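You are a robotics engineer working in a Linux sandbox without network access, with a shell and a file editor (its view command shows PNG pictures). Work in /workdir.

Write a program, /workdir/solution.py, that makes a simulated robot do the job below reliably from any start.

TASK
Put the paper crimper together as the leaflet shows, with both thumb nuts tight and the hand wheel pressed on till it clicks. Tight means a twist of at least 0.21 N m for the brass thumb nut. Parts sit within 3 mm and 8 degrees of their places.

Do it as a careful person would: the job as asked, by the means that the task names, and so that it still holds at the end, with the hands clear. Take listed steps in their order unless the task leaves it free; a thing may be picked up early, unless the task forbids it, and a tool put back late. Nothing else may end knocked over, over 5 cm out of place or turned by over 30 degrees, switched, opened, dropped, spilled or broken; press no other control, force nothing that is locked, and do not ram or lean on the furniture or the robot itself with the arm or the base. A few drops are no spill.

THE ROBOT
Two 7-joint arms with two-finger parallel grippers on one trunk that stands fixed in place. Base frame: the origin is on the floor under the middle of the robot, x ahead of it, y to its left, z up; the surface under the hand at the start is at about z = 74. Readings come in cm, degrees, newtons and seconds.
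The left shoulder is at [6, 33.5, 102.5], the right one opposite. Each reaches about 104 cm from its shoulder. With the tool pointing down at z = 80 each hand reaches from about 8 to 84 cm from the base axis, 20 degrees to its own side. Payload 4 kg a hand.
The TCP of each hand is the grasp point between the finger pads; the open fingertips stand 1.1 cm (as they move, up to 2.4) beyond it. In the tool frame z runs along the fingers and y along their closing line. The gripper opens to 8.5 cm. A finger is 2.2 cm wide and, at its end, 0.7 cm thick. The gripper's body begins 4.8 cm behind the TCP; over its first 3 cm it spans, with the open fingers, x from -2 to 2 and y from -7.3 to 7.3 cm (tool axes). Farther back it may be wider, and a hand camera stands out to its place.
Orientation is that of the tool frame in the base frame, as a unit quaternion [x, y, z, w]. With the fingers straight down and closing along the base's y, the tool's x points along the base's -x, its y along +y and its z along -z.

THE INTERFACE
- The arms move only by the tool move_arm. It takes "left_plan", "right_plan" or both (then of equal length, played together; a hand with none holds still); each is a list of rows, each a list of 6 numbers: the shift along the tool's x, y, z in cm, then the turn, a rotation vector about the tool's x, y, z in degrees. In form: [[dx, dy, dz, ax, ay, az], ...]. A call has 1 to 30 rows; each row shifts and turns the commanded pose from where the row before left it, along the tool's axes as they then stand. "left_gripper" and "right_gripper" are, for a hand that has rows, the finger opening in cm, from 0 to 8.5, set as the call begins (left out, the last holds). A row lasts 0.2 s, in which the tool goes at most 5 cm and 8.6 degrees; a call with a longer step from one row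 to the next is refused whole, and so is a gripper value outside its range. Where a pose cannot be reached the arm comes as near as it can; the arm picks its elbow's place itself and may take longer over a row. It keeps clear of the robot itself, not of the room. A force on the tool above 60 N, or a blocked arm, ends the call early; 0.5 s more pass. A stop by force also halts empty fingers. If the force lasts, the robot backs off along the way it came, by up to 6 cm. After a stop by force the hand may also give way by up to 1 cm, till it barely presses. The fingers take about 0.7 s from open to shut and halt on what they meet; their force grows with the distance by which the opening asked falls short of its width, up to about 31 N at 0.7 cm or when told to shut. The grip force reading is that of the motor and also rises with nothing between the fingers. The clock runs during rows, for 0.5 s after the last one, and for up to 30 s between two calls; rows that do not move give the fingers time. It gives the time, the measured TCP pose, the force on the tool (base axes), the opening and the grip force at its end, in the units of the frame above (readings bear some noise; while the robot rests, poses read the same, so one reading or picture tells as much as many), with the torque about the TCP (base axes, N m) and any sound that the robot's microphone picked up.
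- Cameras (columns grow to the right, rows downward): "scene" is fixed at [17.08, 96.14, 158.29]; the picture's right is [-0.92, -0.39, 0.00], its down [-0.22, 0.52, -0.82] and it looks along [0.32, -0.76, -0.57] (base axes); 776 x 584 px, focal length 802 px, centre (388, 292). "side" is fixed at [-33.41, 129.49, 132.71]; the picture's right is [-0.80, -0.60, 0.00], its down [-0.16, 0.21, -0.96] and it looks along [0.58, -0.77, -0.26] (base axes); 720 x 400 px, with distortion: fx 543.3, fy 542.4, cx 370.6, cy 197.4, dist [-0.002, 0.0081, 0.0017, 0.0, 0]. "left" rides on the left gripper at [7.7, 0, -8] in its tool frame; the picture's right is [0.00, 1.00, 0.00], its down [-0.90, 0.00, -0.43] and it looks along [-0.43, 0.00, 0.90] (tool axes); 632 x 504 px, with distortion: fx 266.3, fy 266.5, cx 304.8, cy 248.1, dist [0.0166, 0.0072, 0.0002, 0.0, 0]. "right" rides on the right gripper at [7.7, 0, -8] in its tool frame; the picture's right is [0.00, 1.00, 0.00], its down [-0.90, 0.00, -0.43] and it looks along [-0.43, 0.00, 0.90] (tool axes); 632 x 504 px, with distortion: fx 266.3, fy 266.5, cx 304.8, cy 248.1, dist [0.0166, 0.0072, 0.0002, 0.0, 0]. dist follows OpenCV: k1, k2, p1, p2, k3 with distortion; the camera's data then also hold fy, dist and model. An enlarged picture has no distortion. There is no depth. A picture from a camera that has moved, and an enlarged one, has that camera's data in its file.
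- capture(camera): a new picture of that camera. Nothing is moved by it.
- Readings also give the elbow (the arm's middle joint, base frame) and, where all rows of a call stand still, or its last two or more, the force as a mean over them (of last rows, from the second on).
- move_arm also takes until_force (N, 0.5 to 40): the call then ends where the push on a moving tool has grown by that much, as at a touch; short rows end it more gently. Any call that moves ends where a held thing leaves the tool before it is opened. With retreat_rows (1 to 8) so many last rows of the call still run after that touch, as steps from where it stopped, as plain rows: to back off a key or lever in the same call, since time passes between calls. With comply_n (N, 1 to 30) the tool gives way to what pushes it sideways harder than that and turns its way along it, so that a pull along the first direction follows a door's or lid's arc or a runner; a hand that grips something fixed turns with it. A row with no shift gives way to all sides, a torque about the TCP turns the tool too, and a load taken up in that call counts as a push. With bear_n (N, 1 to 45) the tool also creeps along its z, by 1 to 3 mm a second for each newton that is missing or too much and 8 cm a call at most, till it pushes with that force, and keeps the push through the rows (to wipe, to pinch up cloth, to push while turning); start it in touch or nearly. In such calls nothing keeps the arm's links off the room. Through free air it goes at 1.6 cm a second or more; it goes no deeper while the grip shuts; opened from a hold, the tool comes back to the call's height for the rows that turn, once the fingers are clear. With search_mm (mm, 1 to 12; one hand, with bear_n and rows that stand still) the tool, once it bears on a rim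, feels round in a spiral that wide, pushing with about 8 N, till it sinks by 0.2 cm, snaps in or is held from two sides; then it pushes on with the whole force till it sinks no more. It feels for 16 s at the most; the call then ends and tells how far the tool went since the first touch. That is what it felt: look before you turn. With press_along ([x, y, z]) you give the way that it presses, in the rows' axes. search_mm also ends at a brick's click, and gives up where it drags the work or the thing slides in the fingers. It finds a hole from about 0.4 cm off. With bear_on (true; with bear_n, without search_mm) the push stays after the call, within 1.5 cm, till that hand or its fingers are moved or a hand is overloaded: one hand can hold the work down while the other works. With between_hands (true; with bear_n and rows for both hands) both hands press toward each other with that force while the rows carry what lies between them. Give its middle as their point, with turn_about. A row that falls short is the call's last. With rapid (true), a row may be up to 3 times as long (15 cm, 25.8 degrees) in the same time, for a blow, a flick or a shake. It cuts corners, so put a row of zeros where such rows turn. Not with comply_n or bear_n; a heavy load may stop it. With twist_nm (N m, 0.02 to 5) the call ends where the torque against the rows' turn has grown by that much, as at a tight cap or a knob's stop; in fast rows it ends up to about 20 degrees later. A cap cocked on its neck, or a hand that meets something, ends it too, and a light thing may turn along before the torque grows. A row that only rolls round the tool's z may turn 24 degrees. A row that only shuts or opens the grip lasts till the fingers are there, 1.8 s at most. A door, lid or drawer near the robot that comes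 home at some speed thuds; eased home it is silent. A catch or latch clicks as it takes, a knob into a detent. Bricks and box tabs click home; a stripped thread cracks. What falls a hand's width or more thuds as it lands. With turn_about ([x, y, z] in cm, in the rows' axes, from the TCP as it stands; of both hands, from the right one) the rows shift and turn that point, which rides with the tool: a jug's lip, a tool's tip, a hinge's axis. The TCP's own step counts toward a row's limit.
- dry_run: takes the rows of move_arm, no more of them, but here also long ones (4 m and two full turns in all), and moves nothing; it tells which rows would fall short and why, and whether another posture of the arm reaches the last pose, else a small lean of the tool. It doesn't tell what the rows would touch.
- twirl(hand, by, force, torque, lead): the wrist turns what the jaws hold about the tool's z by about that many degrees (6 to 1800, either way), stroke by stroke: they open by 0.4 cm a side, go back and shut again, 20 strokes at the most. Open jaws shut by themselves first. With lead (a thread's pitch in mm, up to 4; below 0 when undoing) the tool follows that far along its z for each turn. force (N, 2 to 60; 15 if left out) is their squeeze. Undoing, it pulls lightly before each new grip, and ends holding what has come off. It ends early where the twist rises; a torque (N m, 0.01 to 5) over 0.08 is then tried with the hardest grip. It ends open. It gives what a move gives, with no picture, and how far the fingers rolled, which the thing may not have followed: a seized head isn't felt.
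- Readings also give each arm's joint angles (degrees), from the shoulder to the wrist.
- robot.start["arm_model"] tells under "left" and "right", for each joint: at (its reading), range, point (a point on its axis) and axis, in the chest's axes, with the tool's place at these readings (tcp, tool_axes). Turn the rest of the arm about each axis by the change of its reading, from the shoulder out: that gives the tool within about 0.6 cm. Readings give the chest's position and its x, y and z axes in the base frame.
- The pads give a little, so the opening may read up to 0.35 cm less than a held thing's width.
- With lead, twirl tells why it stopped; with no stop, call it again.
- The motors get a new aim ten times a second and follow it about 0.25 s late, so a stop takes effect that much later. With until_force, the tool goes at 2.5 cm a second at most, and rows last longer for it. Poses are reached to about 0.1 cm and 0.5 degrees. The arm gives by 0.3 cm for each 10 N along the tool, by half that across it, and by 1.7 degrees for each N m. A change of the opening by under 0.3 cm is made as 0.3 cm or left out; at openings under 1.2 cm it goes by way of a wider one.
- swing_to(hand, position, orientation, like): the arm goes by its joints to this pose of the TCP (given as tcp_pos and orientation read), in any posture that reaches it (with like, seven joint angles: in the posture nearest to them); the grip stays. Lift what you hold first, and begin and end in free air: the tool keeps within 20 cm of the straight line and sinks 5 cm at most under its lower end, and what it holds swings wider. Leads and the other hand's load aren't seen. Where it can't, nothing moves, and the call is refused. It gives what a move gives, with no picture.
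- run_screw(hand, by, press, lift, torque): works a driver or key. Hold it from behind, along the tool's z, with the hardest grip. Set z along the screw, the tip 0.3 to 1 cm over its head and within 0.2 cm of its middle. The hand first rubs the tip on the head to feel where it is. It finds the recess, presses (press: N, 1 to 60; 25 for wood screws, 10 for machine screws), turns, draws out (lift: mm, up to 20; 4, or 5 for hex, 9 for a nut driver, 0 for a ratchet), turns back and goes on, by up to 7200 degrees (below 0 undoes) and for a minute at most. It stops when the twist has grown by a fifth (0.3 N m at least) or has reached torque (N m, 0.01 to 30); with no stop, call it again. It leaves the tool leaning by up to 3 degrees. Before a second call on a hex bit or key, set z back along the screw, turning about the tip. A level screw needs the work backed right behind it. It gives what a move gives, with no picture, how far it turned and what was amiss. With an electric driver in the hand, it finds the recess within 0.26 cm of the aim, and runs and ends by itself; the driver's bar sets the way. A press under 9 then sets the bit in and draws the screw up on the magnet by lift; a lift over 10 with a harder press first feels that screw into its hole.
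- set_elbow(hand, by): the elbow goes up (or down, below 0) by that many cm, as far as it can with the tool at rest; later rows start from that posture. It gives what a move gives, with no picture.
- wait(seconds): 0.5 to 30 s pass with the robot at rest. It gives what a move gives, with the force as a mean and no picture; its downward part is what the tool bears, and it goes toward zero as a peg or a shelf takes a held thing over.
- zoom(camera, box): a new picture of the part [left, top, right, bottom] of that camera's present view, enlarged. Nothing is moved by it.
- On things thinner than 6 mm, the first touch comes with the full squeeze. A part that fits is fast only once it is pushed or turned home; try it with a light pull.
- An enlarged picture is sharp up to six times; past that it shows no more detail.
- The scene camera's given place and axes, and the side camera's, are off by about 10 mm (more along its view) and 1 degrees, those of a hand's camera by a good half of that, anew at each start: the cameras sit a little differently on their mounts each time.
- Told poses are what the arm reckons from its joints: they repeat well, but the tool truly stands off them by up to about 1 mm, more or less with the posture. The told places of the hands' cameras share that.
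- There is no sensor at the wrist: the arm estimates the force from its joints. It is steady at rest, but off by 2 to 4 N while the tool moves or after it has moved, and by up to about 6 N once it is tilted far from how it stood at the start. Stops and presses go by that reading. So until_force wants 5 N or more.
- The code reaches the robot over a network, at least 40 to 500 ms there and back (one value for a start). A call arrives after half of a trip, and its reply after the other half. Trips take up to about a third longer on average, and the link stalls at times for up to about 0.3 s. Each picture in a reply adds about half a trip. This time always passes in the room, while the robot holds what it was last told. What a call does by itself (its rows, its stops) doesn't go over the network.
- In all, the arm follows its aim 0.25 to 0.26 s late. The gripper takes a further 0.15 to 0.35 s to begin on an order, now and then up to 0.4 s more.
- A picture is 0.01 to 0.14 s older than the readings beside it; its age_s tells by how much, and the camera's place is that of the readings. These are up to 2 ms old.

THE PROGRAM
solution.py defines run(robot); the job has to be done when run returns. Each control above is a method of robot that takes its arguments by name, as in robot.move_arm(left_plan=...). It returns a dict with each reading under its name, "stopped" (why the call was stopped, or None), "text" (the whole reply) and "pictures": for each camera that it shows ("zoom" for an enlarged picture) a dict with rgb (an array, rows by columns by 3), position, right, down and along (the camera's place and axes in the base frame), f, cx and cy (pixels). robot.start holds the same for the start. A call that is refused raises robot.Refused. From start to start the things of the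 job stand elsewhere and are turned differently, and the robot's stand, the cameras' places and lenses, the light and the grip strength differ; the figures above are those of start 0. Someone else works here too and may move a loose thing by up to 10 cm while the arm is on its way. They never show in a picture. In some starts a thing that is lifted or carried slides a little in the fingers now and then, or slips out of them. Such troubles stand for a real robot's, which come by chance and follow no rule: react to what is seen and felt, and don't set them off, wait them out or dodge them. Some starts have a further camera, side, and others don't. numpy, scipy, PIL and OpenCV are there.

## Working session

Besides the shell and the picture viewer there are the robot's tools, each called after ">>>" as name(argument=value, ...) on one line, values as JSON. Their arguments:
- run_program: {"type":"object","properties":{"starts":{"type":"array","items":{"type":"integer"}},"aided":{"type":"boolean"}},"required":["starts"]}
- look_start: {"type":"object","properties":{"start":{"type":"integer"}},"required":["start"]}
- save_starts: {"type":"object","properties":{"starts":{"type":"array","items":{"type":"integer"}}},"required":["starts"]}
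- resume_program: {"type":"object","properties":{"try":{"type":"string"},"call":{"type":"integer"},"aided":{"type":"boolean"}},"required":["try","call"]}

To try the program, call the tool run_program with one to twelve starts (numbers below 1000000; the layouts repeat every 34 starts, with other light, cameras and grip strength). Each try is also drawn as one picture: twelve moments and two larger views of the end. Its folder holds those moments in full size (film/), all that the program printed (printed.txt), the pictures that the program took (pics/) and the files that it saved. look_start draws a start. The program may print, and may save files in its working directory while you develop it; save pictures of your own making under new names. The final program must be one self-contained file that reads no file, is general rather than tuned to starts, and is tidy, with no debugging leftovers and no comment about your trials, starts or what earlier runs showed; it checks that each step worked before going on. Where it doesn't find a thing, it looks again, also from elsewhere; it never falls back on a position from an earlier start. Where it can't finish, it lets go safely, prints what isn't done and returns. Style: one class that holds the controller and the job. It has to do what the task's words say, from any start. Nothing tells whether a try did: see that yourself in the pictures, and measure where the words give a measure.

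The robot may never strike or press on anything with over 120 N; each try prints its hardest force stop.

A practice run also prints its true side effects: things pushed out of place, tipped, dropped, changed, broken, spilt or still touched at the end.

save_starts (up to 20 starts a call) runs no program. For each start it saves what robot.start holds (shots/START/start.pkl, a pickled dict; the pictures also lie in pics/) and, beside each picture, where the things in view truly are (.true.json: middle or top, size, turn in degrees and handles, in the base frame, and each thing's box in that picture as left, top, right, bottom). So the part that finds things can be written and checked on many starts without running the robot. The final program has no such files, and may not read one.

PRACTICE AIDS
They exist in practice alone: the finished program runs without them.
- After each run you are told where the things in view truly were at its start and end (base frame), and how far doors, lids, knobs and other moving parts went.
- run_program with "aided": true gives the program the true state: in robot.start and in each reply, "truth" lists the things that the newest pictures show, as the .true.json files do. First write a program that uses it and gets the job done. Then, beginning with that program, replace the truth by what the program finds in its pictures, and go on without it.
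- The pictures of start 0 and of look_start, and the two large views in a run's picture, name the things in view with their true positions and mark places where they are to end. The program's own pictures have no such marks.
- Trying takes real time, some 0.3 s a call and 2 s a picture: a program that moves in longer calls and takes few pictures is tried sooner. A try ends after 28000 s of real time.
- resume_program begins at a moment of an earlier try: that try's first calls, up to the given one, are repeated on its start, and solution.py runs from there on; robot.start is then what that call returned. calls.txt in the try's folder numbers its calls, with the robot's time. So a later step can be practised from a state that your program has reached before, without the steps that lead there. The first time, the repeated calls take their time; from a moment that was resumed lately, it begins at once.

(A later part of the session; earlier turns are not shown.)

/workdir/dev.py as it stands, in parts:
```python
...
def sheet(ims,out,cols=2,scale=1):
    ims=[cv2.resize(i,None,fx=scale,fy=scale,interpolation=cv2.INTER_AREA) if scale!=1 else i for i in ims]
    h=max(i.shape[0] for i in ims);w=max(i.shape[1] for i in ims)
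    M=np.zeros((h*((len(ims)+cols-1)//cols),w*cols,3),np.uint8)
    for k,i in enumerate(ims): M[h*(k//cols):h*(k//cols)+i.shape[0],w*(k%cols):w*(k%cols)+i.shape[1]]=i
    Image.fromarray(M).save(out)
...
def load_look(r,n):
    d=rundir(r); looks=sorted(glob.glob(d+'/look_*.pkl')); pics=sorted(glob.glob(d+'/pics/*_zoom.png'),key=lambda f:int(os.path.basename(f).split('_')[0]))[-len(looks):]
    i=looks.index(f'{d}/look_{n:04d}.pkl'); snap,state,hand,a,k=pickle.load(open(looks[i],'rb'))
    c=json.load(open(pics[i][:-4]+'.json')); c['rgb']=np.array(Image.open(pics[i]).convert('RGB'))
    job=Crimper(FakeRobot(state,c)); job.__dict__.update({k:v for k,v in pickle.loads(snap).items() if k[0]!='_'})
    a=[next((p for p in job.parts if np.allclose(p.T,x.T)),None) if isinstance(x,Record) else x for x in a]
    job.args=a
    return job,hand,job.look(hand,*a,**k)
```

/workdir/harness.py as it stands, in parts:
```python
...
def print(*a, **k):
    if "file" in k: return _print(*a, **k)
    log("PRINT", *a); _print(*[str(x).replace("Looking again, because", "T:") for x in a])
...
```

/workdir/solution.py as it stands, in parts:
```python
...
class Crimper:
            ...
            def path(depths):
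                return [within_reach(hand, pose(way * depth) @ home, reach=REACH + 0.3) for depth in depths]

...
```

>>> run_program(starts=[30619,30960,31301,31642,31983,32324,32665,33006,33347,33688,34029,34355])

```text
start 30619: the program ran to its end; ended at 939 s after 257 calls; force stops 0; side effects: none; picture: runs/038_start30619/film.png
truly, at the start (base frame, cm): wooden feed block middle [50.8, 16.8, 76.6], turned -171.0 degrees; wooden feed block middle [50.6, -25.7, 76.6], turned 38.0 degrees; purple crimping roller middle [73.8, 22.0, 76.7], turned -3.0 degrees; teal crimping roller middle [73.8, -25.1, 76.7], turned 2.0 degrees; bearing block middle [57.8, 33.9, 75.9], turned 172.0 degrees; bearing block middle [60.2, 11.4, 75.9], turned 172.0 degrees; bearing block middle [59.8, 20.7, 75.9], turned 90.0 degrees; bearing block middle [54.6, 23.6, 75.9], turned 1.0 degrees; crimper bridge middle [66.5, 22.0, 76.3], turned -90.0 degrees; brass thumb nut middle [64.2, -26.0, 75.6], turned -168.0 degrees; brass thumb nut middle [58.6, -21.2, 75.6], turned 102.0 degrees; red hand wheel middle [65.0, -32.4, 77.1], turned 0.0 degrees; crimper frame middle [59.5, -1.5, 80.4], turned -90.0 degrees; crimper project board middle [64.0, -1.5, 75.7], turned -90.0 degrees
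truly, at the end (base frame, cm): wooden feed block middle [54.1, -1.5, 78.0], turned 90.0 degrees; wooden feed block middle [65.1, -1.4, 78.0], turned 89.0 degrees; purple crimping roller middle [59.5, -1.5, 78.3], turned 1.0 degrees; teal crimping roller middle [59.5, -2.3, 81.4], turned 0.0 degrees; bearing block middle [59.5, -8.8, 79.8], turned -90.0 degrees; bearing block middle [59.5, -8.8, 82.9], turned -90.0 degrees; bearing block middle [59.6, 6.0, 82.9], turned 90.0 degrees; bearing block middle [59.6, 6.0, 79.8], turned 90.0 degrees; crimper bridge middle [59.5, -1.5, 84.4], turned 90.0 degrees; brass thumb nut middle [61.0, -8.2, 85.6], turned 135.0 degrees; brass thumb nut middle [58.0, 5.2, 85.6], turned 52.0 degrees; red hand wheel middle [59.5, -11.6, 81.4], turned 0.0 degrees
The crimper is put together.

start 30960: the program ran to its end; ended at 882 s after 269 calls; force stops 0; side effects: none; picture: runs/038_start30960/film.png
truly, at the start (base frame, cm): wooden feed block middle [56.0, 16.6, 76.6], turned 140.0 degrees; wooden feed block middle [58.0, -17.9, 76.6], turned -54.0 degrees; purple crimping roller middle [78.8, 22.0, 76.7], turned -5.0 degrees; teal crimping roller middle [78.8, -25.1, 76.7], turned 0.0 degrees; bearing block middle [64.6, 19.8, 75.9], turned 30.0 degrees; bearing block middle [73.2, 34.0, 75.9], turned 112.0 degrees; bearing block middle [65.7, 37.4, 75.1], turned 31.0 degrees; bearing block middle [58.1, 35.1, 75.7], turned 103.0 degrees; crimper bridge middle [71.5, 22.0, 76.3], turned -90.0 degrees; brass thumb nut middle [64.1, -29.3, 75.6], turned 70.0 degrees; brass thumb nut middle [53.6, -30.6, 74.7], turned -15.0 degrees; red hand wheel middle [70.0, -32.4, 77.1], turned 0.0 degrees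; crimper frame middle [64.5, -1.5, 80.4], turned -90.0 degrees; crimper project board middle [69.0, -1.5, 75.7], turned -90.0 degrees
truly, at the end (base frame, cm): wooden feed block middle [59.1, -1.6, 78.0], turned 90.0 degrees; wooden feed block middle [70.0, -1.5, 78.0], turned -90.0 degrees; purple crimping roller middle [64.5, -1.6, 78.3], turned 179.0 degrees; teal crimping roller middle [64.5, -2.4, 81.4], turned 2.0 degrees; bearing block middle [64.6, 5.9, 79.8], turned 90.0 degrees; bearing block middle [64.5, -8.9, 79.8], turned -90.0 degrees; bearing block middle [64.5, -8.8, 82.9], turned -90.0 degrees; bearing block middle [64.5, 5.9, 82.9], turned 90.0 degrees; crimper bridge middle [64.5, -1.4, 84.4], turned -90.0 degrees; brass thumb nut middle [66.0, -8.2, 85.6], turned 13.0 degrees; brass thumb nut middle [63.0, 5.2, 85.6], turned -15.0 degrees; red hand wheel middle [64.5, -11.6, 81.4], turned 0.0 degrees
The crimper is put together.

start 31301: the program ran to its end; ended at 1031 s after 293 calls; force stops 0; side effects: none; picture: runs/038_start31301/film.png
truly, at the start (base frame, cm): wooden feed block middle [61.2, 31.3, 76.4], turned 37.0 degrees; wooden feed block middle [53.5, -34.1, 76.2], turned 88.0 degrees; purple crimping roller middle [78.8, 17.0, 76.7], turned -4.0 degrees; teal crimping roller middle [78.8, -30.1, 76.7], turned 1.0 degrees; bearing block middle [64.8, 12.5, 75.9], turned -109.0 degrees; bearing block middle [62.1, 19.4, 75.9], turned 69.0 degrees; bearing block middle [52.6, 21.2, 75.1], turned -93.0 degrees; bearing block middle [85.3, 19.9, 75.1], turned 98.0 degrees; crimper bridge middle [71.5, 17.0, 76.3], turned -90.0 degrees; brass thumb nut middle [63.6, -37.1, 75.6], turned 39.0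 degrees; brass thumb nut middle [61.9, -27.7, 75.6], turned -169.0 degrees; red hand wheel middle [70.0, -37.4, 77.1], turned 0.0 degrees; crimper frame middle [64.5, -6.5, 80.4], turned -90.0 degrees; crimper project board middle [69.0, -6.5, 75.7], turned -90.0 degrees
truly, at the end (base frame, cm): wooden feed block middle [59.1, -6.5, 78.0], turned -90.0 degrees; wooden feed block middle [70.1, -6.6, 78.0], turned -90.0 degrees; purple crimping roller middle [64.5, -6.6, 78.3], turned 179.0 degrees; teal crimping roller middle [64.5, -7.5, 81.4], turned 179.0 degrees; bearing block middle [64.6, -13.8, 79.8], turned -90.0 degrees; bearing block middle [64.6, 0.9, 79.8], turned 90.0 degrees; bearing block middle [64.6, -13.9, 82.9], turned -90.0 degrees; bearing block middle [64.6, 0.8, 82.9], turned 90.0 degrees; crimper bridge middle [64.6, -6.5, 84.4], turned -90.0 degrees; brass thumb nut middle [63.0, 0.2, 85.6], turned -13.0 degrees; brass thumb nut middle [66.0, -13.2, 85.6], turned 166.0 degrees; red hand wheel middle [64.6, -16.8, 81.4], turned 0.0 degrees
The crimper is put together.

start 31642: the program ran to its end; ended at 921 s after 259 calls; force stops 0; side effects: none; picture: runs/038_start31642/film.png
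truly, at the start (base frame, cm): wooden feed block middle [58.5, 21.5, 76.6], turned -90.0 degrees; wooden feed block middle [52.8, -12.3, 76.3], turned -171.0 degrees; purple crimping roller middle [78.8, 27.0, 76.7], turned -4.0 degrees; teal crimping roller middle [78.8, -20.1, 76.7], turned 0.0 degrees; bearing block middle [53.6, 32.5, 75.5], turned -141.0 degrees; bearing block middle [64.2, 40.3, 75.6], turned -56.0 degrees; bearing block middle [64.8, 25.7, 75.9], turned 90.0 degrees; bearing block middle [53.3, 16.8, 75.0], turned -110.0 degrees; crimper bridge middle [71.5, 27.0, 76.3], turned -90.0 degrees; brass thumb nut middle [65.5, -33.3, 75.2], turned -35.0 degrees; brass thumb nut middle [55.5, -18.8, 75.6], turned 159.0 degrees; red hand wheel middle [70.0, -27.4, 77.1], turned 0.0 degrees; crimper frame middle [64.5, 3.5, 80.4], turned -90.0 degrees; crimper project board middle [69.0, 3.5, 75.7], turned -90.0 degrees
truly, at the end (base frame, cm): wooden feed block middle [59.1, 3.4, 78.0], turned 90.0 degrees; wooden feed block middle [70.1, 3.5, 78.0], turned -90.0 degrees; purple crimping roller middle [64.6, 3.6, 78.3], turned 1.0 degrees; teal crimping roller middle [64.5, 2.5, 81.4], turned 1.0 degrees; bearing block middle [64.6, -3.9, 82.9], turned -90.0 degrees; bearing block middle [64.6, 10.8, 82.9], turned 90.0 degrees; bearing block middle [64.5, 10.9, 79.8], turned 90.0 degrees; bearing block middle [64.6, -3.9, 79.8], turned -90.0 degrees; crimper bridge middle [64.6, 3.6, 84.4], turned 90.0 degrees; brass thumb nut middle [63.0, 10.2, 85.6], turned 33.0 degrees; brass thumb nut middle [66.1, -3.2, 85.6], turned 104.0 degrees; red hand wheel middle [64.6, -6.7, 81.4], turned 0.0 degrees
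The crimper is put together.

start 31983: the program ran to its end; ended at 1021 s after 335 calls; force stops 0; side effects: none; picture: runs/038_start31983/film.png
truly, at the start (base frame, cm): wooden feed block middle [43.8, 22.3, 76.4], turned 49.0 degrees; wooden feed block middle [46.8, -25.7, 76.6], turned 102.0 degrees; purple crimping roller middle [68.8, 27.0, 76.7], turned -3.0 degrees; teal crimping roller middle [68.8, -20.1, 76.7], turned 3.0 degrees; bearing block middle [50.5, 31.1, 75.9], turned -80.0 degrees; bearing block middle [48.6, 37.4, 75.9], turned -83.0 degrees; bearing block middle [54.5, 41.9, 75.1], turned 169.0 degrees; bearing block middle [54.8, 22.4, 75.9], turned -176.0 degrees; crimper bridge middle [61.5, 27.0, 76.3], turned -90.0 degrees; brass thumb nut middle [74.2, -20.0, 74.9], turned 93.0 degrees; brass thumb nut middle [62.0, -22.1, 75.6], turned 42.0 degrees; red hand wheel middle [60.0, -27.4, 77.1], turned 0.0 degrees; crimper frame middle [54.5, 3.5, 80.4], turned -90.0 degrees; crimper project board middle [59.0, 3.5, 75.7], turned -90.0 degrees
truly, at the end (base frame, cm): wooden feed block middle [49.1, 3.6, 78.0], turned 90.0 degrees; wooden feed block middle [60.0, 3.5, 78.0], turned 90.0 degrees; purple crimping roller middle [54.5, 3.4, 78.3], turned 1.0 degrees; teal crimping roller middle [54.5, 2.6, 81.4], turned 1.0 degrees; bearing block middle [54.5, -3.9, 82.9], turned -90.0 degrees; bearing block middle [54.5, -3.9, 79.8], turned -90.0 degrees; bearing block middle [54.5, 10.9, 82.9], turned 90.0 degrees; bearing block middle [54.5, 10.9, 79.8], turned 90.0 degrees; crimper bridge middle [54.5, 3.5, 84.4], turned 90.0 degrees; brass thumb nut middle [53.0, 10.2, 85.6], turned 15.0 degrees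; brass thumb nut middle [56.0, -3.2, 85.6], turned 13.0 degrees; red hand wheel middle [54.5, -6.7, 81.4], turned 0.0 degrees
Looking again, because the fingers missed the bearing
Looking again, because the nut has left the fingers
The crimper is put together.

start 32324: the program ran to its end; ended at 912 s after 264 calls; force stops 0; side effects: none; picture: runs/038_start32324/film.png
truly, at the start (base frame, cm): wooden feed block middle [47.9, 19.7, 76.3], turned -67.0 degrees; wooden feed block middle [52.6, -20.3, 76.6], turned -27.0 degrees; purple crimping roller middle [73.8, 27.0, 76.7], turned -2.0 degrees; teal crimping roller middle [73.8, -20.1, 76.7], turned 3.0 degrees; bearing block middle [48.1, 29.7, 75.0], turned -112.0 degrees; bearing block middle [54.2, 39.6, 75.9], turned -121.0 degrees; bearing block middle [59.8, 25.7, 75.9], turned 90.0 degrees; bearing block middle [59.8, 17.3, 75.9], turned -90.0 degrees; crimper bridge middle [66.5, 27.0, 76.3], turned -90.0 degrees; brass thumb nut middle [48.1, -2.8, 74.7], turned 99.0 degrees; brass thumb nut middle [52.3, -28.5, 75.6], turned -70.0 degrees; red hand wheel middle [65.0, -27.4, 77.1], turned 0.0 degrees; crimper frame middle [59.5, 3.5, 80.4], turned -90.0 degrees; crimper project board middle [64.0, 3.5, 75.7], turned -90.0 degrees
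truly, at the end (base frame, cm): wooden feed block middle [65.1, 3.5, 78.0], turned -90.0 degrees; wooden feed block middle [54.1, 3.5, 78.0], turned 90.0 degrees; purple crimping roller middle [59.6, 3.6, 78.3], turned 0.0 degrees; teal crimping roller middle [59.5, 2.5, 81.4], turned 0.0 degrees; bearing block middle [59.5, -3.9, 82.9], turned -90.0 degrees; bearing block middle [59.5, -3.9, 79.8], turned -90.0 degrees; bearing block middle [59.6, 10.9, 79.8], turned 90.0 degrees; bearing block middle [59.5, 10.8, 82.9], turned 90.0 degrees; crimper bridge middle [59.6, 3.5, 84.4], turned 90.0 degrees; brass thumb nut middle [58.0, 10.2, 85.6], turned -132.0 degrees; brass thumb nut middle [61.1, -3.2, 85.6], turned -107.0 degrees; red hand wheel middle [59.5, -6.7, 81.4], turned 0.0 degrees
The crimper is put together.

start 32665: the program ran to its end; ended at 1045 s after 313 calls; force stops 0; side effects: none; picture: runs/038_start32665/film.png
truly, at the start (base frame, cm): wooden feed block middle [52.2, 25.7, 76.6], turned 6.0 degrees; wooden feed block middle [52.8, -12.1, 76.6], turned 38.0 degrees; purple crimping roller middle [73.8, 27.0, 76.7], turned -7.0 degrees; teal crimping roller middle [73.8, -20.1, 76.7], turned -2.0 degrees; bearing block middle [48.4, 38.3, 75.0], turned -101.0 degrees; bearing block middle [67.3, 38.2, 75.9], turned -17.0 degrees; bearing block middle [53.3, 35.8, 75.9], turned 18.0 degrees; bearing block middle [60.4, 31.0, 75.9], turned -77.0 degrees; crimper bridge middle [66.5, 27.0, 76.3], turned -90.0 degrees; brass thumb nut middle [69.4, -20.3, 75.6], turned -5.0 degrees; brass thumb nut middle [80.0, -20.8, 74.7], turned -158.0 degrees; red hand wheel middle [65.0, -27.4, 77.1], turned 0.0 degrees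; crimper frame middle [59.5, 3.5, 80.4], turned -90.0 degrees; crimper project board middle [64.0, 3.5, 75.7], turned -90.0 degrees
truly, at the end (base frame, cm): wooden feed block middle [65.1, 3.5, 78.0], turned -90.0 degrees; wooden feed block middle [54.1, 3.5, 78.0], turned 90.0 degrees; purple crimping roller middle [59.6, 3.4, 78.3], turned 1.0 degrees; teal crimping roller middle [59.5, 2.5, 81.4], turned 1.0 degrees; bearing block middle [59.5, 10.9, 82.9], turned 90.0 degrees; bearing block middle [59.5, -3.9, 79.8], turned -90.0 degrees; bearing block middle [59.6, 10.9, 79.8], turned 90.0 degrees; bearing block middle [59.5, -3.9, 82.9], turned -90.0 degrees; crimper bridge middle [59.6, 3.5, 84.4], turned 90.0 degrees; brass thumb nut middle [61.0, -3.2, 85.6], turned -47.0 degrees; brass thumb nut middle [58.0, 10.2, 85.6], turned -163.0 degrees; red hand wheel middle [59.5, -6.8, 81.4], turned 0.0 degrees
Looking again, because the fingers missed the nut
The crimper is put together.

start 33006: the program ran to its end; ended at 905 s after 253 calls; force stops 0; side effects: none; picture: runs/038_start33006/film.png
truly, at the start (base frame, cm): wooden feed block middle [50.2, 18.0, 76.6], turned 92.0 degrees; wooden feed block middle [43.9, -22.1, 76.4], turned -132.0 degrees; purple crimping roller middle [68.8, 17.0, 76.7], turned -11.0 degrees; teal crimping roller middle [68.8, -30.1, 76.7], turned -6.0 degrees; bearing block middle [45.9, 25.6, 75.9], turned -176.0 degrees; bearing block middle [54.8, 23.3, 75.9], turned -90.0 degrees; bearing block middle [54.3, 28.6, 75.9], turned -137.0 degrees; bearing block middle [54.1, 10.4, 75.9], turned 176.0 degrees; crimper bridge middle [61.5, 17.0, 76.3], turned -90.0 degrees; brass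 thumb nut middle [74.9, -35.1, 74.7], turned 103.0 degrees; brass thumb nut middle [43.2, -36.7, 74.7], turned -84.0 degrees; red hand wheel middle [60.0, -37.4, 77.1], turned 0.0 degrees; crimper frame middle [54.5, -6.5, 80.4], turned -90.0 degrees; crimper project board middle [59.0, -6.5, 75.7], turned -90.0 degrees; crimper leaflet middle [85.7, -1.9, 87.3], turned -88.0 degrees
truly, at the end (base frame, cm): wooden feed block middle [60.1, -6.5, 78.0], turned 90.0 degrees; wooden feed block middle [49.0, -6.5, 78.0], turned -90.0 degrees; purple crimping roller middle [54.6, -6.5, 78.3], turned 0.0 degrees; teal crimping roller middle [54.5, -7.4, 81.4], turned 0.0 degrees; bearing block middle [54.6, 1.0, 79.8], turned 90.0 degrees; bearing block middle [54.5, 1.0, 82.9], turned 90.0 degrees; bearing block middle [54.5, -13.8, 79.8], turned -90.0 degrees; bearing block middle [54.5, -13.8, 82.9], turned -90.0 degrees; crimper bridge middle [54.6, -6.5, 84.4], turned 90.0 degrees; brass thumb nut middle [56.0, -13.2, 85.6], turned 105.0 degrees; brass thumb nut middle [53.0, 0.2, 85.6], turned -76.0 degrees; red hand wheel middle [54.5, -16.6, 81.4], turned 0.0 degrees
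The crimper is put together.

start 33347: the program ran to its end; ended at 887 s after 253 calls; force stops 0; side effects: none; picture: runs/038_start33347/film.png
truly, at the start (base frame, cm): wooden feed block middle [61.6, 17.9, 76.6], turned 165.0 degrees; wooden feed block middle [59.1, -17.1, 76.6], turned -55.0 degrees; purple crimping roller middle [78.8, 27.0, 76.7], turned -2.0 degrees; teal crimping roller middle [78.8, -20.1, 76.7], turned 3.0 degrees; bearing block middle [57.8, 40.1, 75.7], turned 35.0 degrees; bearing block middle [70.7, 40.2, 75.6], turned 33.0 degrees; bearing block middle [54.1, 30.5, 75.6], turned 12.0 degrees; bearing block middle [63.6, 40.0, 75.7], turned 120.0 degrees; crimper bridge middle [71.5, 27.0, 76.3], turned -90.0 degrees; brass thumb nut middle [66.3, -33.3, 75.2], turned -88.0 degrees; brass thumb nut middle [57.8, -28.0, 75.6], turned -26.0 degrees; red hand wheel middle [70.0, -27.4, 77.1], turned 0.0 degrees; crimper frame middle [64.5, 3.5, 80.4], turned -90.0 degrees; crimper project board middle [69.0, 3.5, 75.7], turned -90.0 degrees
truly, at the end (base frame, cm): wooden feed block middle [59.0, 3.5, 78.0], turned 90.0 degrees; wooden feed block middle [70.1, 3.5, 78.0], turned -90.0 degrees; purple crimping roller middle [64.6, 3.6, 78.3], turned 0.0 degrees; teal crimping roller middle [64.5, 2.7, 81.4], turned 1.0 degrees; bearing block middle [64.5, -3.8, 79.8], turned -91.0 degrees; bearing block middle [64.5, -3.8, 82.9], turned -90.0 degrees; bearing block middle [64.6, 11.0, 79.8], turned 90.0 degrees; bearing block middle [64.5, 11.0, 82.9], turned 90.0 degrees; crimper bridge middle [64.6, 3.5, 84.4], turned 90.0 degrees; brass thumb nut middle [63.0, 10.2, 85.6], turned 19.0 degrees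; brass thumb nut middle [66.0, -3.2, 85.6], turned -78.0 degrees; red hand wheel middle [64.5, -6.6, 81.4], turned 0.0 degrees
The crimper is put together.

start 33688: the program ran to its end; ended at 938 s after 295 calls; force stops 0; side effects: none; picture: runs/038_start33688/film.png
truly, at the start (base frame, cm): wooden feed block middle [54.5, 29.4, 76.5], turned -62.0 degrees; wooden feed block middle [58.5, -12.0, 76.6], turned 22.0 degrees; purple crimping roller middle [78.8, 32.0, 76.7], turned -5.0 degrees; teal crimping roller middle [78.8, -15.1, 76.7], turned 1.0 degrees; bearing block middle [69.7, 45.9, 75.0], turned -175.0 degrees; bearing block middle [58.6, 46.3, 75.4], turned 151.0 degrees; bearing block middle [64.7, 45.8, 75.5], turned -102.0 degrees; bearing block middle [64.8, 26.6, 75.9], turned -4.0 degrees; crimper bridge middle [71.5, 32.0, 76.3], turned -90.0 degrees; brass thumb nut middle [55.5, -29.1, 74.7], turned 1.0 degrees; brass thumb nut middle [72.5, -14.6, 75.6], turned 50.0 degrees; red hand wheel middle [70.0, -22.4, 77.1], turned 0.0 degrees; crimper frame middle [64.5, 8.5, 80.4], turned -90.0 degrees; crimper project board middle [69.0, 8.5, 75.7], turned -90.0 degrees
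truly, at the end (base frame, cm): wooden feed block middle [70.0, 8.6, 78.0], turned 90.0 degrees; wooden feed block middle [59.0, 8.6, 78.0], turned 90.0 degrees; purple crimping roller middle [64.6, 8.5, 78.3], turned 0.0 degrees; teal crimping roller middle [64.5, 7.6, 81.4], turned 0.0 degrees; bearing block middle [64.5, 1.2, 82.9], turned -90.0 degrees; bearing block middle [64.5, 15.9, 79.8], turned 90.0 degrees; bearing block middle [64.5, 15.9, 82.9], turned 90.0 degrees; bearing block middle [64.5, 1.2, 79.8], turned -90.0 degrees; crimper bridge middle [64.5, 8.5, 84.4], turned 89.0 degrees; brass thumb nut middle [66.0, 1.8, 85.6], turned -47.0 degrees; brass thumb nut middle [63.0, 15.2, 85.6], turned 47.0 degrees; red hand wheel middle [64.5, -1.6, 81.4], turned 0.0 degrees
Looking again, because the fingers missed the nut
The crimper is put together.

start 34029: the program ran to its end; ended at 1126 s after 347 calls; force stops 0; side effects: none; picture: runs/038_start34029/film.png
truly, at the start (base frame, cm): wooden feed block middle [69.1, 30.7, 76.4], turned 172.0 degrees; wooden feed block middle [62.7, -20.9, 76.6], turned -177.0 degrees; purple crimping roller middle [83.8, 17.0, 76.7], turned -2.0 degrees; teal crimping roller middle [83.8, -30.1, 76.7], turned 3.0 degrees; bearing block middle [71.7, 21.8, 75.9], turned -91.0 degrees; bearing block middle [57.6, 29.0, 75.1], turned -92.0 degrees; bearing block middle [65.7, 7.1, 75.9], turned -9.0 degrees; bearing block middle [58.2, 11.8, 75.0], turned 81.0 degrees; crimper bridge middle [76.5, 17.0, 76.3], turned -90.0 degrees; brass thumb nut middle [68.1, -35.6, 75.6], turned 13.0 degrees; brass thumb nut middle [67.5, -41.1, 75.6], turned -34.0 degrees; red hand wheel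 middle [75.0, -37.4, 77.1], turned 0.0 degrees; crimper frame middle [69.5, -6.5, 80.4], turned -90.0 degrees
truly, at the end (base frame, cm): wooden feed block middle [75.1, -6.5, 78.0], turned -90.0 degrees; wooden feed block middle [64.0, -6.5, 78.0], turned -90.0 degrees; purple crimping roller middle [69.5, -6.5, 78.3], turned 6.0 degrees; teal crimping roller middle [69.4, -7.4, 81.4], turned 177.0 degrees; bearing block middle [69.5, 0.9, 82.9], turned 90.0 degrees; bearing block middle [69.4, -13.8, 82.9], turned -90.0 degrees; bearing block middle [69.5, 0.9, 79.8], turned 90.0 degrees; bearing block middle [69.5, -13.9, 79.8], turned -90.0 degrees; crimper bridge middle [69.5, -6.5, 84.4], turned -90.0 degrees; brass thumb nut middle [68.0, 0.2, 85.6], turned -14.0 degrees; brass thumb nut middle [71.0, -13.2, 85.6], turned -78.0 degrees; red hand wheel middle [69.4, -16.6, 81.4], turned 2.0 degrees
Looking again, because the bearing has left the fingers
Looking again, because the bearing has left the fingers
The crimper is put together.

start 34355: the program ran to its end; ended at 896 s after 267 calls; force stops 0; side effects: none; picture: runs/038_start34355/film.png
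truly, at the start (base frame, cm): wooden feed block middle [49.0, 26.7, 76.4], turned -122.0 degrees; wooden feed block middle [48.2, -8.5, 76.3], turned 122.0 degrees; purple crimping roller middle [73.8, 32.0, 76.7], turned -4.0 degrees; teal crimping roller middle [73.8, -15.1, 76.7], turned 0.0 degrees; bearing block middle [58.0, 27.7, 75.9], turned 65.0 degrees; bearing block middle [55.0, 37.1, 75.9], turned -173.0 degrees; bearing block middle [51.4, 46.9, 75.1], turned 173.0 degrees; bearing block middle [60.7, 22.5, 75.9], turned 148.0 degrees; crimper bridge middle [66.5, 32.0, 76.3], turned -90.0 degrees; brass thumb nut middle [50.8, -20.3, 75.6], turned 98.0 degrees; brass thumb nut middle [56.3, -28.9, 74.7], turned -17.0 degrees; red hand wheel middle [65.0, -22.4, 77.1], turned 0.0 degrees; crimper frame middle [59.5, 8.5, 80.4], turned -90.0 degrees; crimper project board middle [64.0, 8.5, 75.7], turned -90.0 degrees
truly, at the end (base frame, cm): wooden feed block middle [54.0, 8.6, 78.0], turned -90.0 degrees; wooden feed block middle [65.0, 8.5, 78.0], turned 90.0 degrees; purple crimping roller middle [59.5, 8.6, 78.3], turned 0.0 degrees; teal crimping roller middle [59.5, 7.6, 81.4], turned 1.0 degrees; bearing block middle [59.5, 1.2, 79.8], turned -90.0 degrees; bearing block middle [59.5, 16.0, 79.8], turned 90.0 degrees; bearing block middle [59.5, 1.1, 82.9], turned -90.0 degrees; bearing block middle [59.5, 15.9, 82.9], turned 90.0 degrees; crimper bridge middle [59.5, 8.5, 84.4], turned 90.0 degrees; brass thumb nut middle [61.0, 1.8, 85.6], turned 46.0 degrees; brass thumb nut middle [58.0, 15.2, 85.6], turned -106.0 degrees; red hand wheel middle [59.5, -1.6, 81.4], turned 0.0 degrees
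The crimper is put together.
```

```bash
cd /workdir; cmp solution.py final_038.py && cmp solution.py runs/038_start34355/solution.py && echo same; ls runs/038_start34029/film | tail -4; python3 - <<'E'
from dev import *
ims=[];nuts=[]
for d in sorted(glob.glob('runs/038_*')):
    calls=[l.split() for l in open(d+'/calls.txt')]
    calls=[c for c in calls if c and c[0].isdigit()]
    pics=sorted(glob.glob(d+'/pics/*_zoom.png'),key=lambda f:int(os.path.basename(f).split('_')[0]))
    zs=[i for i,c in enumerate(calls) if c[-1]=='zoom']; pics=pics[-len(zs):]
    tw=[i for i,c in enumerate(calls) if c[-1]=='twirl']
    last=[t for t,n in zip(tw,tw[1:]+[9999]) if n-t>8]
    print(d[-5:],len(tw),'twirls',len(last),'groups')
    for t in last[-2:]:
        k=next(k for k,z in enumerate(zs) if z>t)
        im=np.array(Image.open(pics[k]).convert('RGB'))[110:400,170:460].copy(); cv2.putText(im,d[-5:],(3,20),0,0.7,(255,255,0),2); nuts.append(im)
sheet(nuts,'v/a.png',8,0.7)
E
python3 -c "
from PIL import Image
im=Image.open('/workdir/runs/038_start34029/film.png'); print(im.size)"
```

```text
same
08_450s.png
09_565s.png
10_975s.png
11_1126s.png
30619 6 twirls 2 groups
30960 6 twirls 2 groups
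31301 6 twirls 2 groups
31642 6 twirls 2 groups
31983 6 twirls 2 groups
32324 7 twirls 2 groups
32665 6 twirls 2 groups
33006 6 twirls 2 groups
33347 6 twirls 2 groups
33688 6 twirls 2 groups
34029 6 twirls 2 groups
34355 7 twirls 2 groups
(1280, 1000)
```

View /workdir/v/a.png

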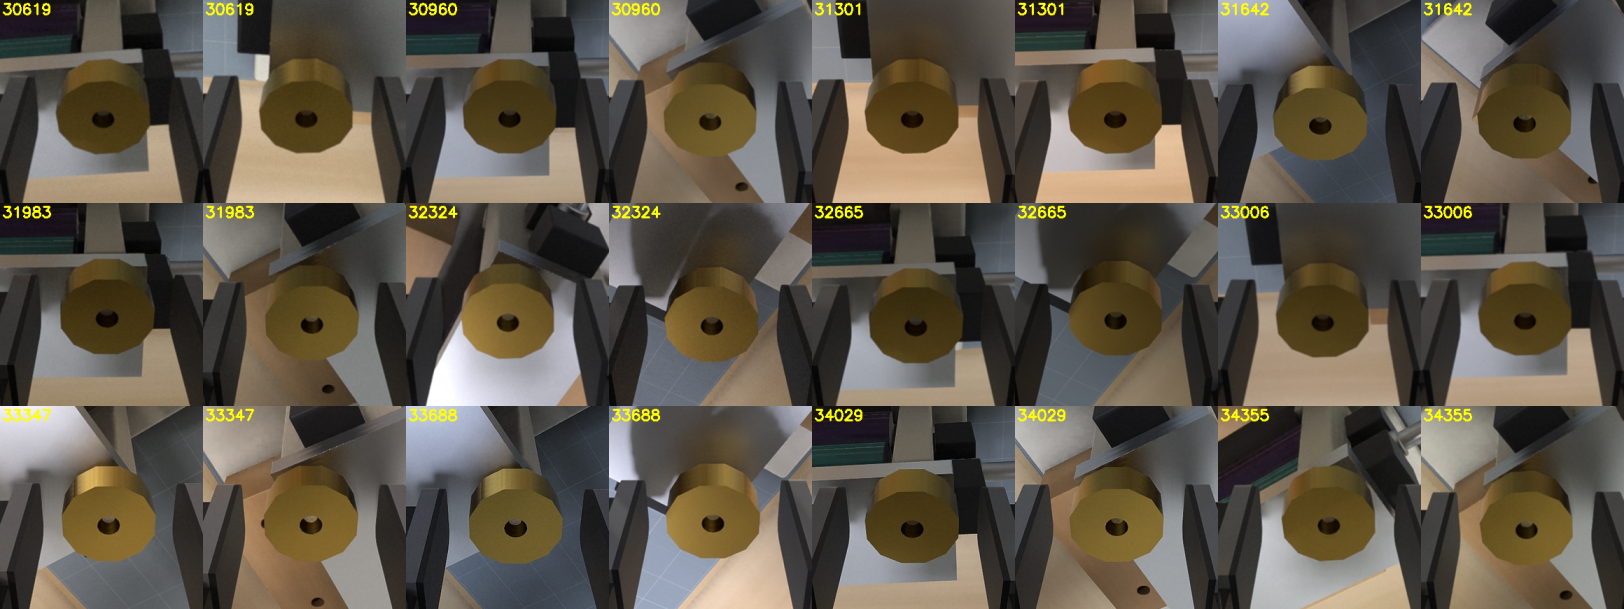

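View /workdir/runs/038_start34029/film.png

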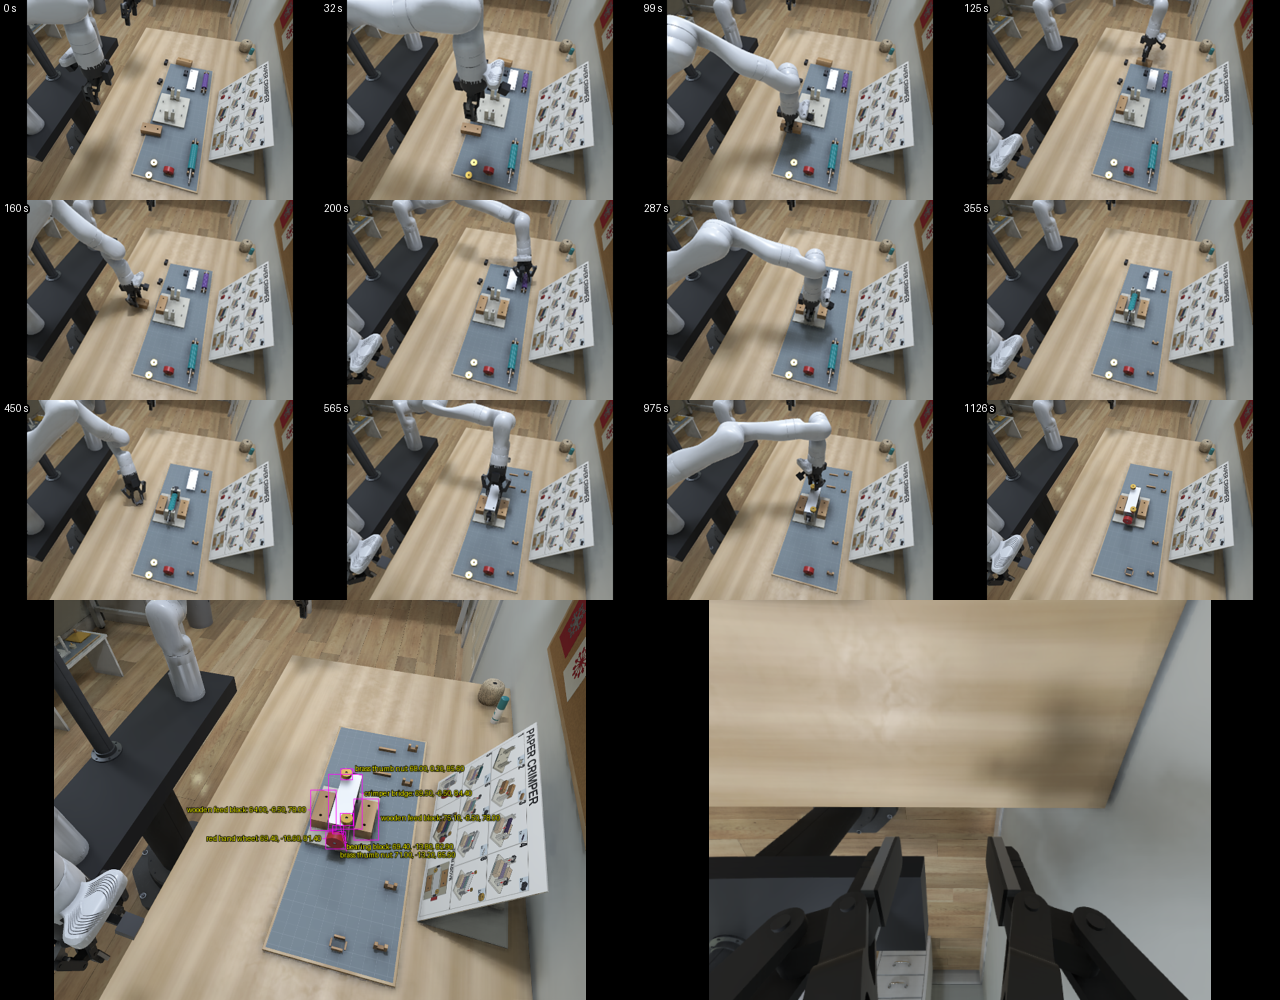

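```bash
cd /workdir; grep -nE "open\(|pickle|truth|\.save\(|RESUME|log\(\"" solution.py; grep -n "^class \|^def run" solution.py; grep -nE "^\s*#" solution.py | cut -c1-140; head -22 solution.py; python3 -c "import solution; print('imports')"
```

```text
883:class Crimper:
1631:def run(robot):
21:# ---------------------------------------------------------------- poses (4 x 4, cm)
69:# ---------------------------------------------------------------- shapes
184:# ---------------------------------------------------------------- fitting shapes to pictures
303:# ---------------------------------------------------------------- the arms and their grippers
447:# ---------------------------------------------------------------- the crimper (x ahead, y along the rollers)
499:# The ways that each part can rest: its attitude, the turn about the upright after which it looks the same,
500:# and how many regrasps it is from the rest out of which it goes to its seat.
509:# Colours as logarithms of red / green, blue / green and green, less those of the mat: mean and spread.
608:# ---------------------------------------------------------------- finding parts
871:# ---------------------------------------------------------------- the job
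897:    # ------------------------------------------------------------ readings and the model of the scene
950:    # ------------------------------------------------------------ moving
1052:    # ------------------------------------------------------------ seeing
1140:                    # Shadows in the frame pass for parts easily, and so do places that have misled before.
1204:    # ------------------------------------------------------------ choosing how to hold and move a part
1338:    # ------------------------------------------------------------ handling a part
1547:    # ------------------------------------------------------------ mishaps
1583:    # ------------------------------------------------------------ the job as a whole
"""Puts the paper crimper together.

The hand cameras find the frame and the parts by fitting their shapes to edges and colours. Each part is
measured again in the fingers, slid into its seat by feel and checked there before the next one is fetched.
"""
from contextlib import suppress
from functools import cache
from itertools import product
from types import SimpleNamespace as Record

import cv2
import numpy as np
from scipy.ndimage import gaussian_filter, map_coordinates
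from scipy.optimize import least_squares
from scipy.spatial import ConvexHull
from scipy.spatial.transform import Rotation

EX, EY, EZ = np.eye(3)


# ---------------------------------------------------------------- poses (4 x 4, cm)

imports
```

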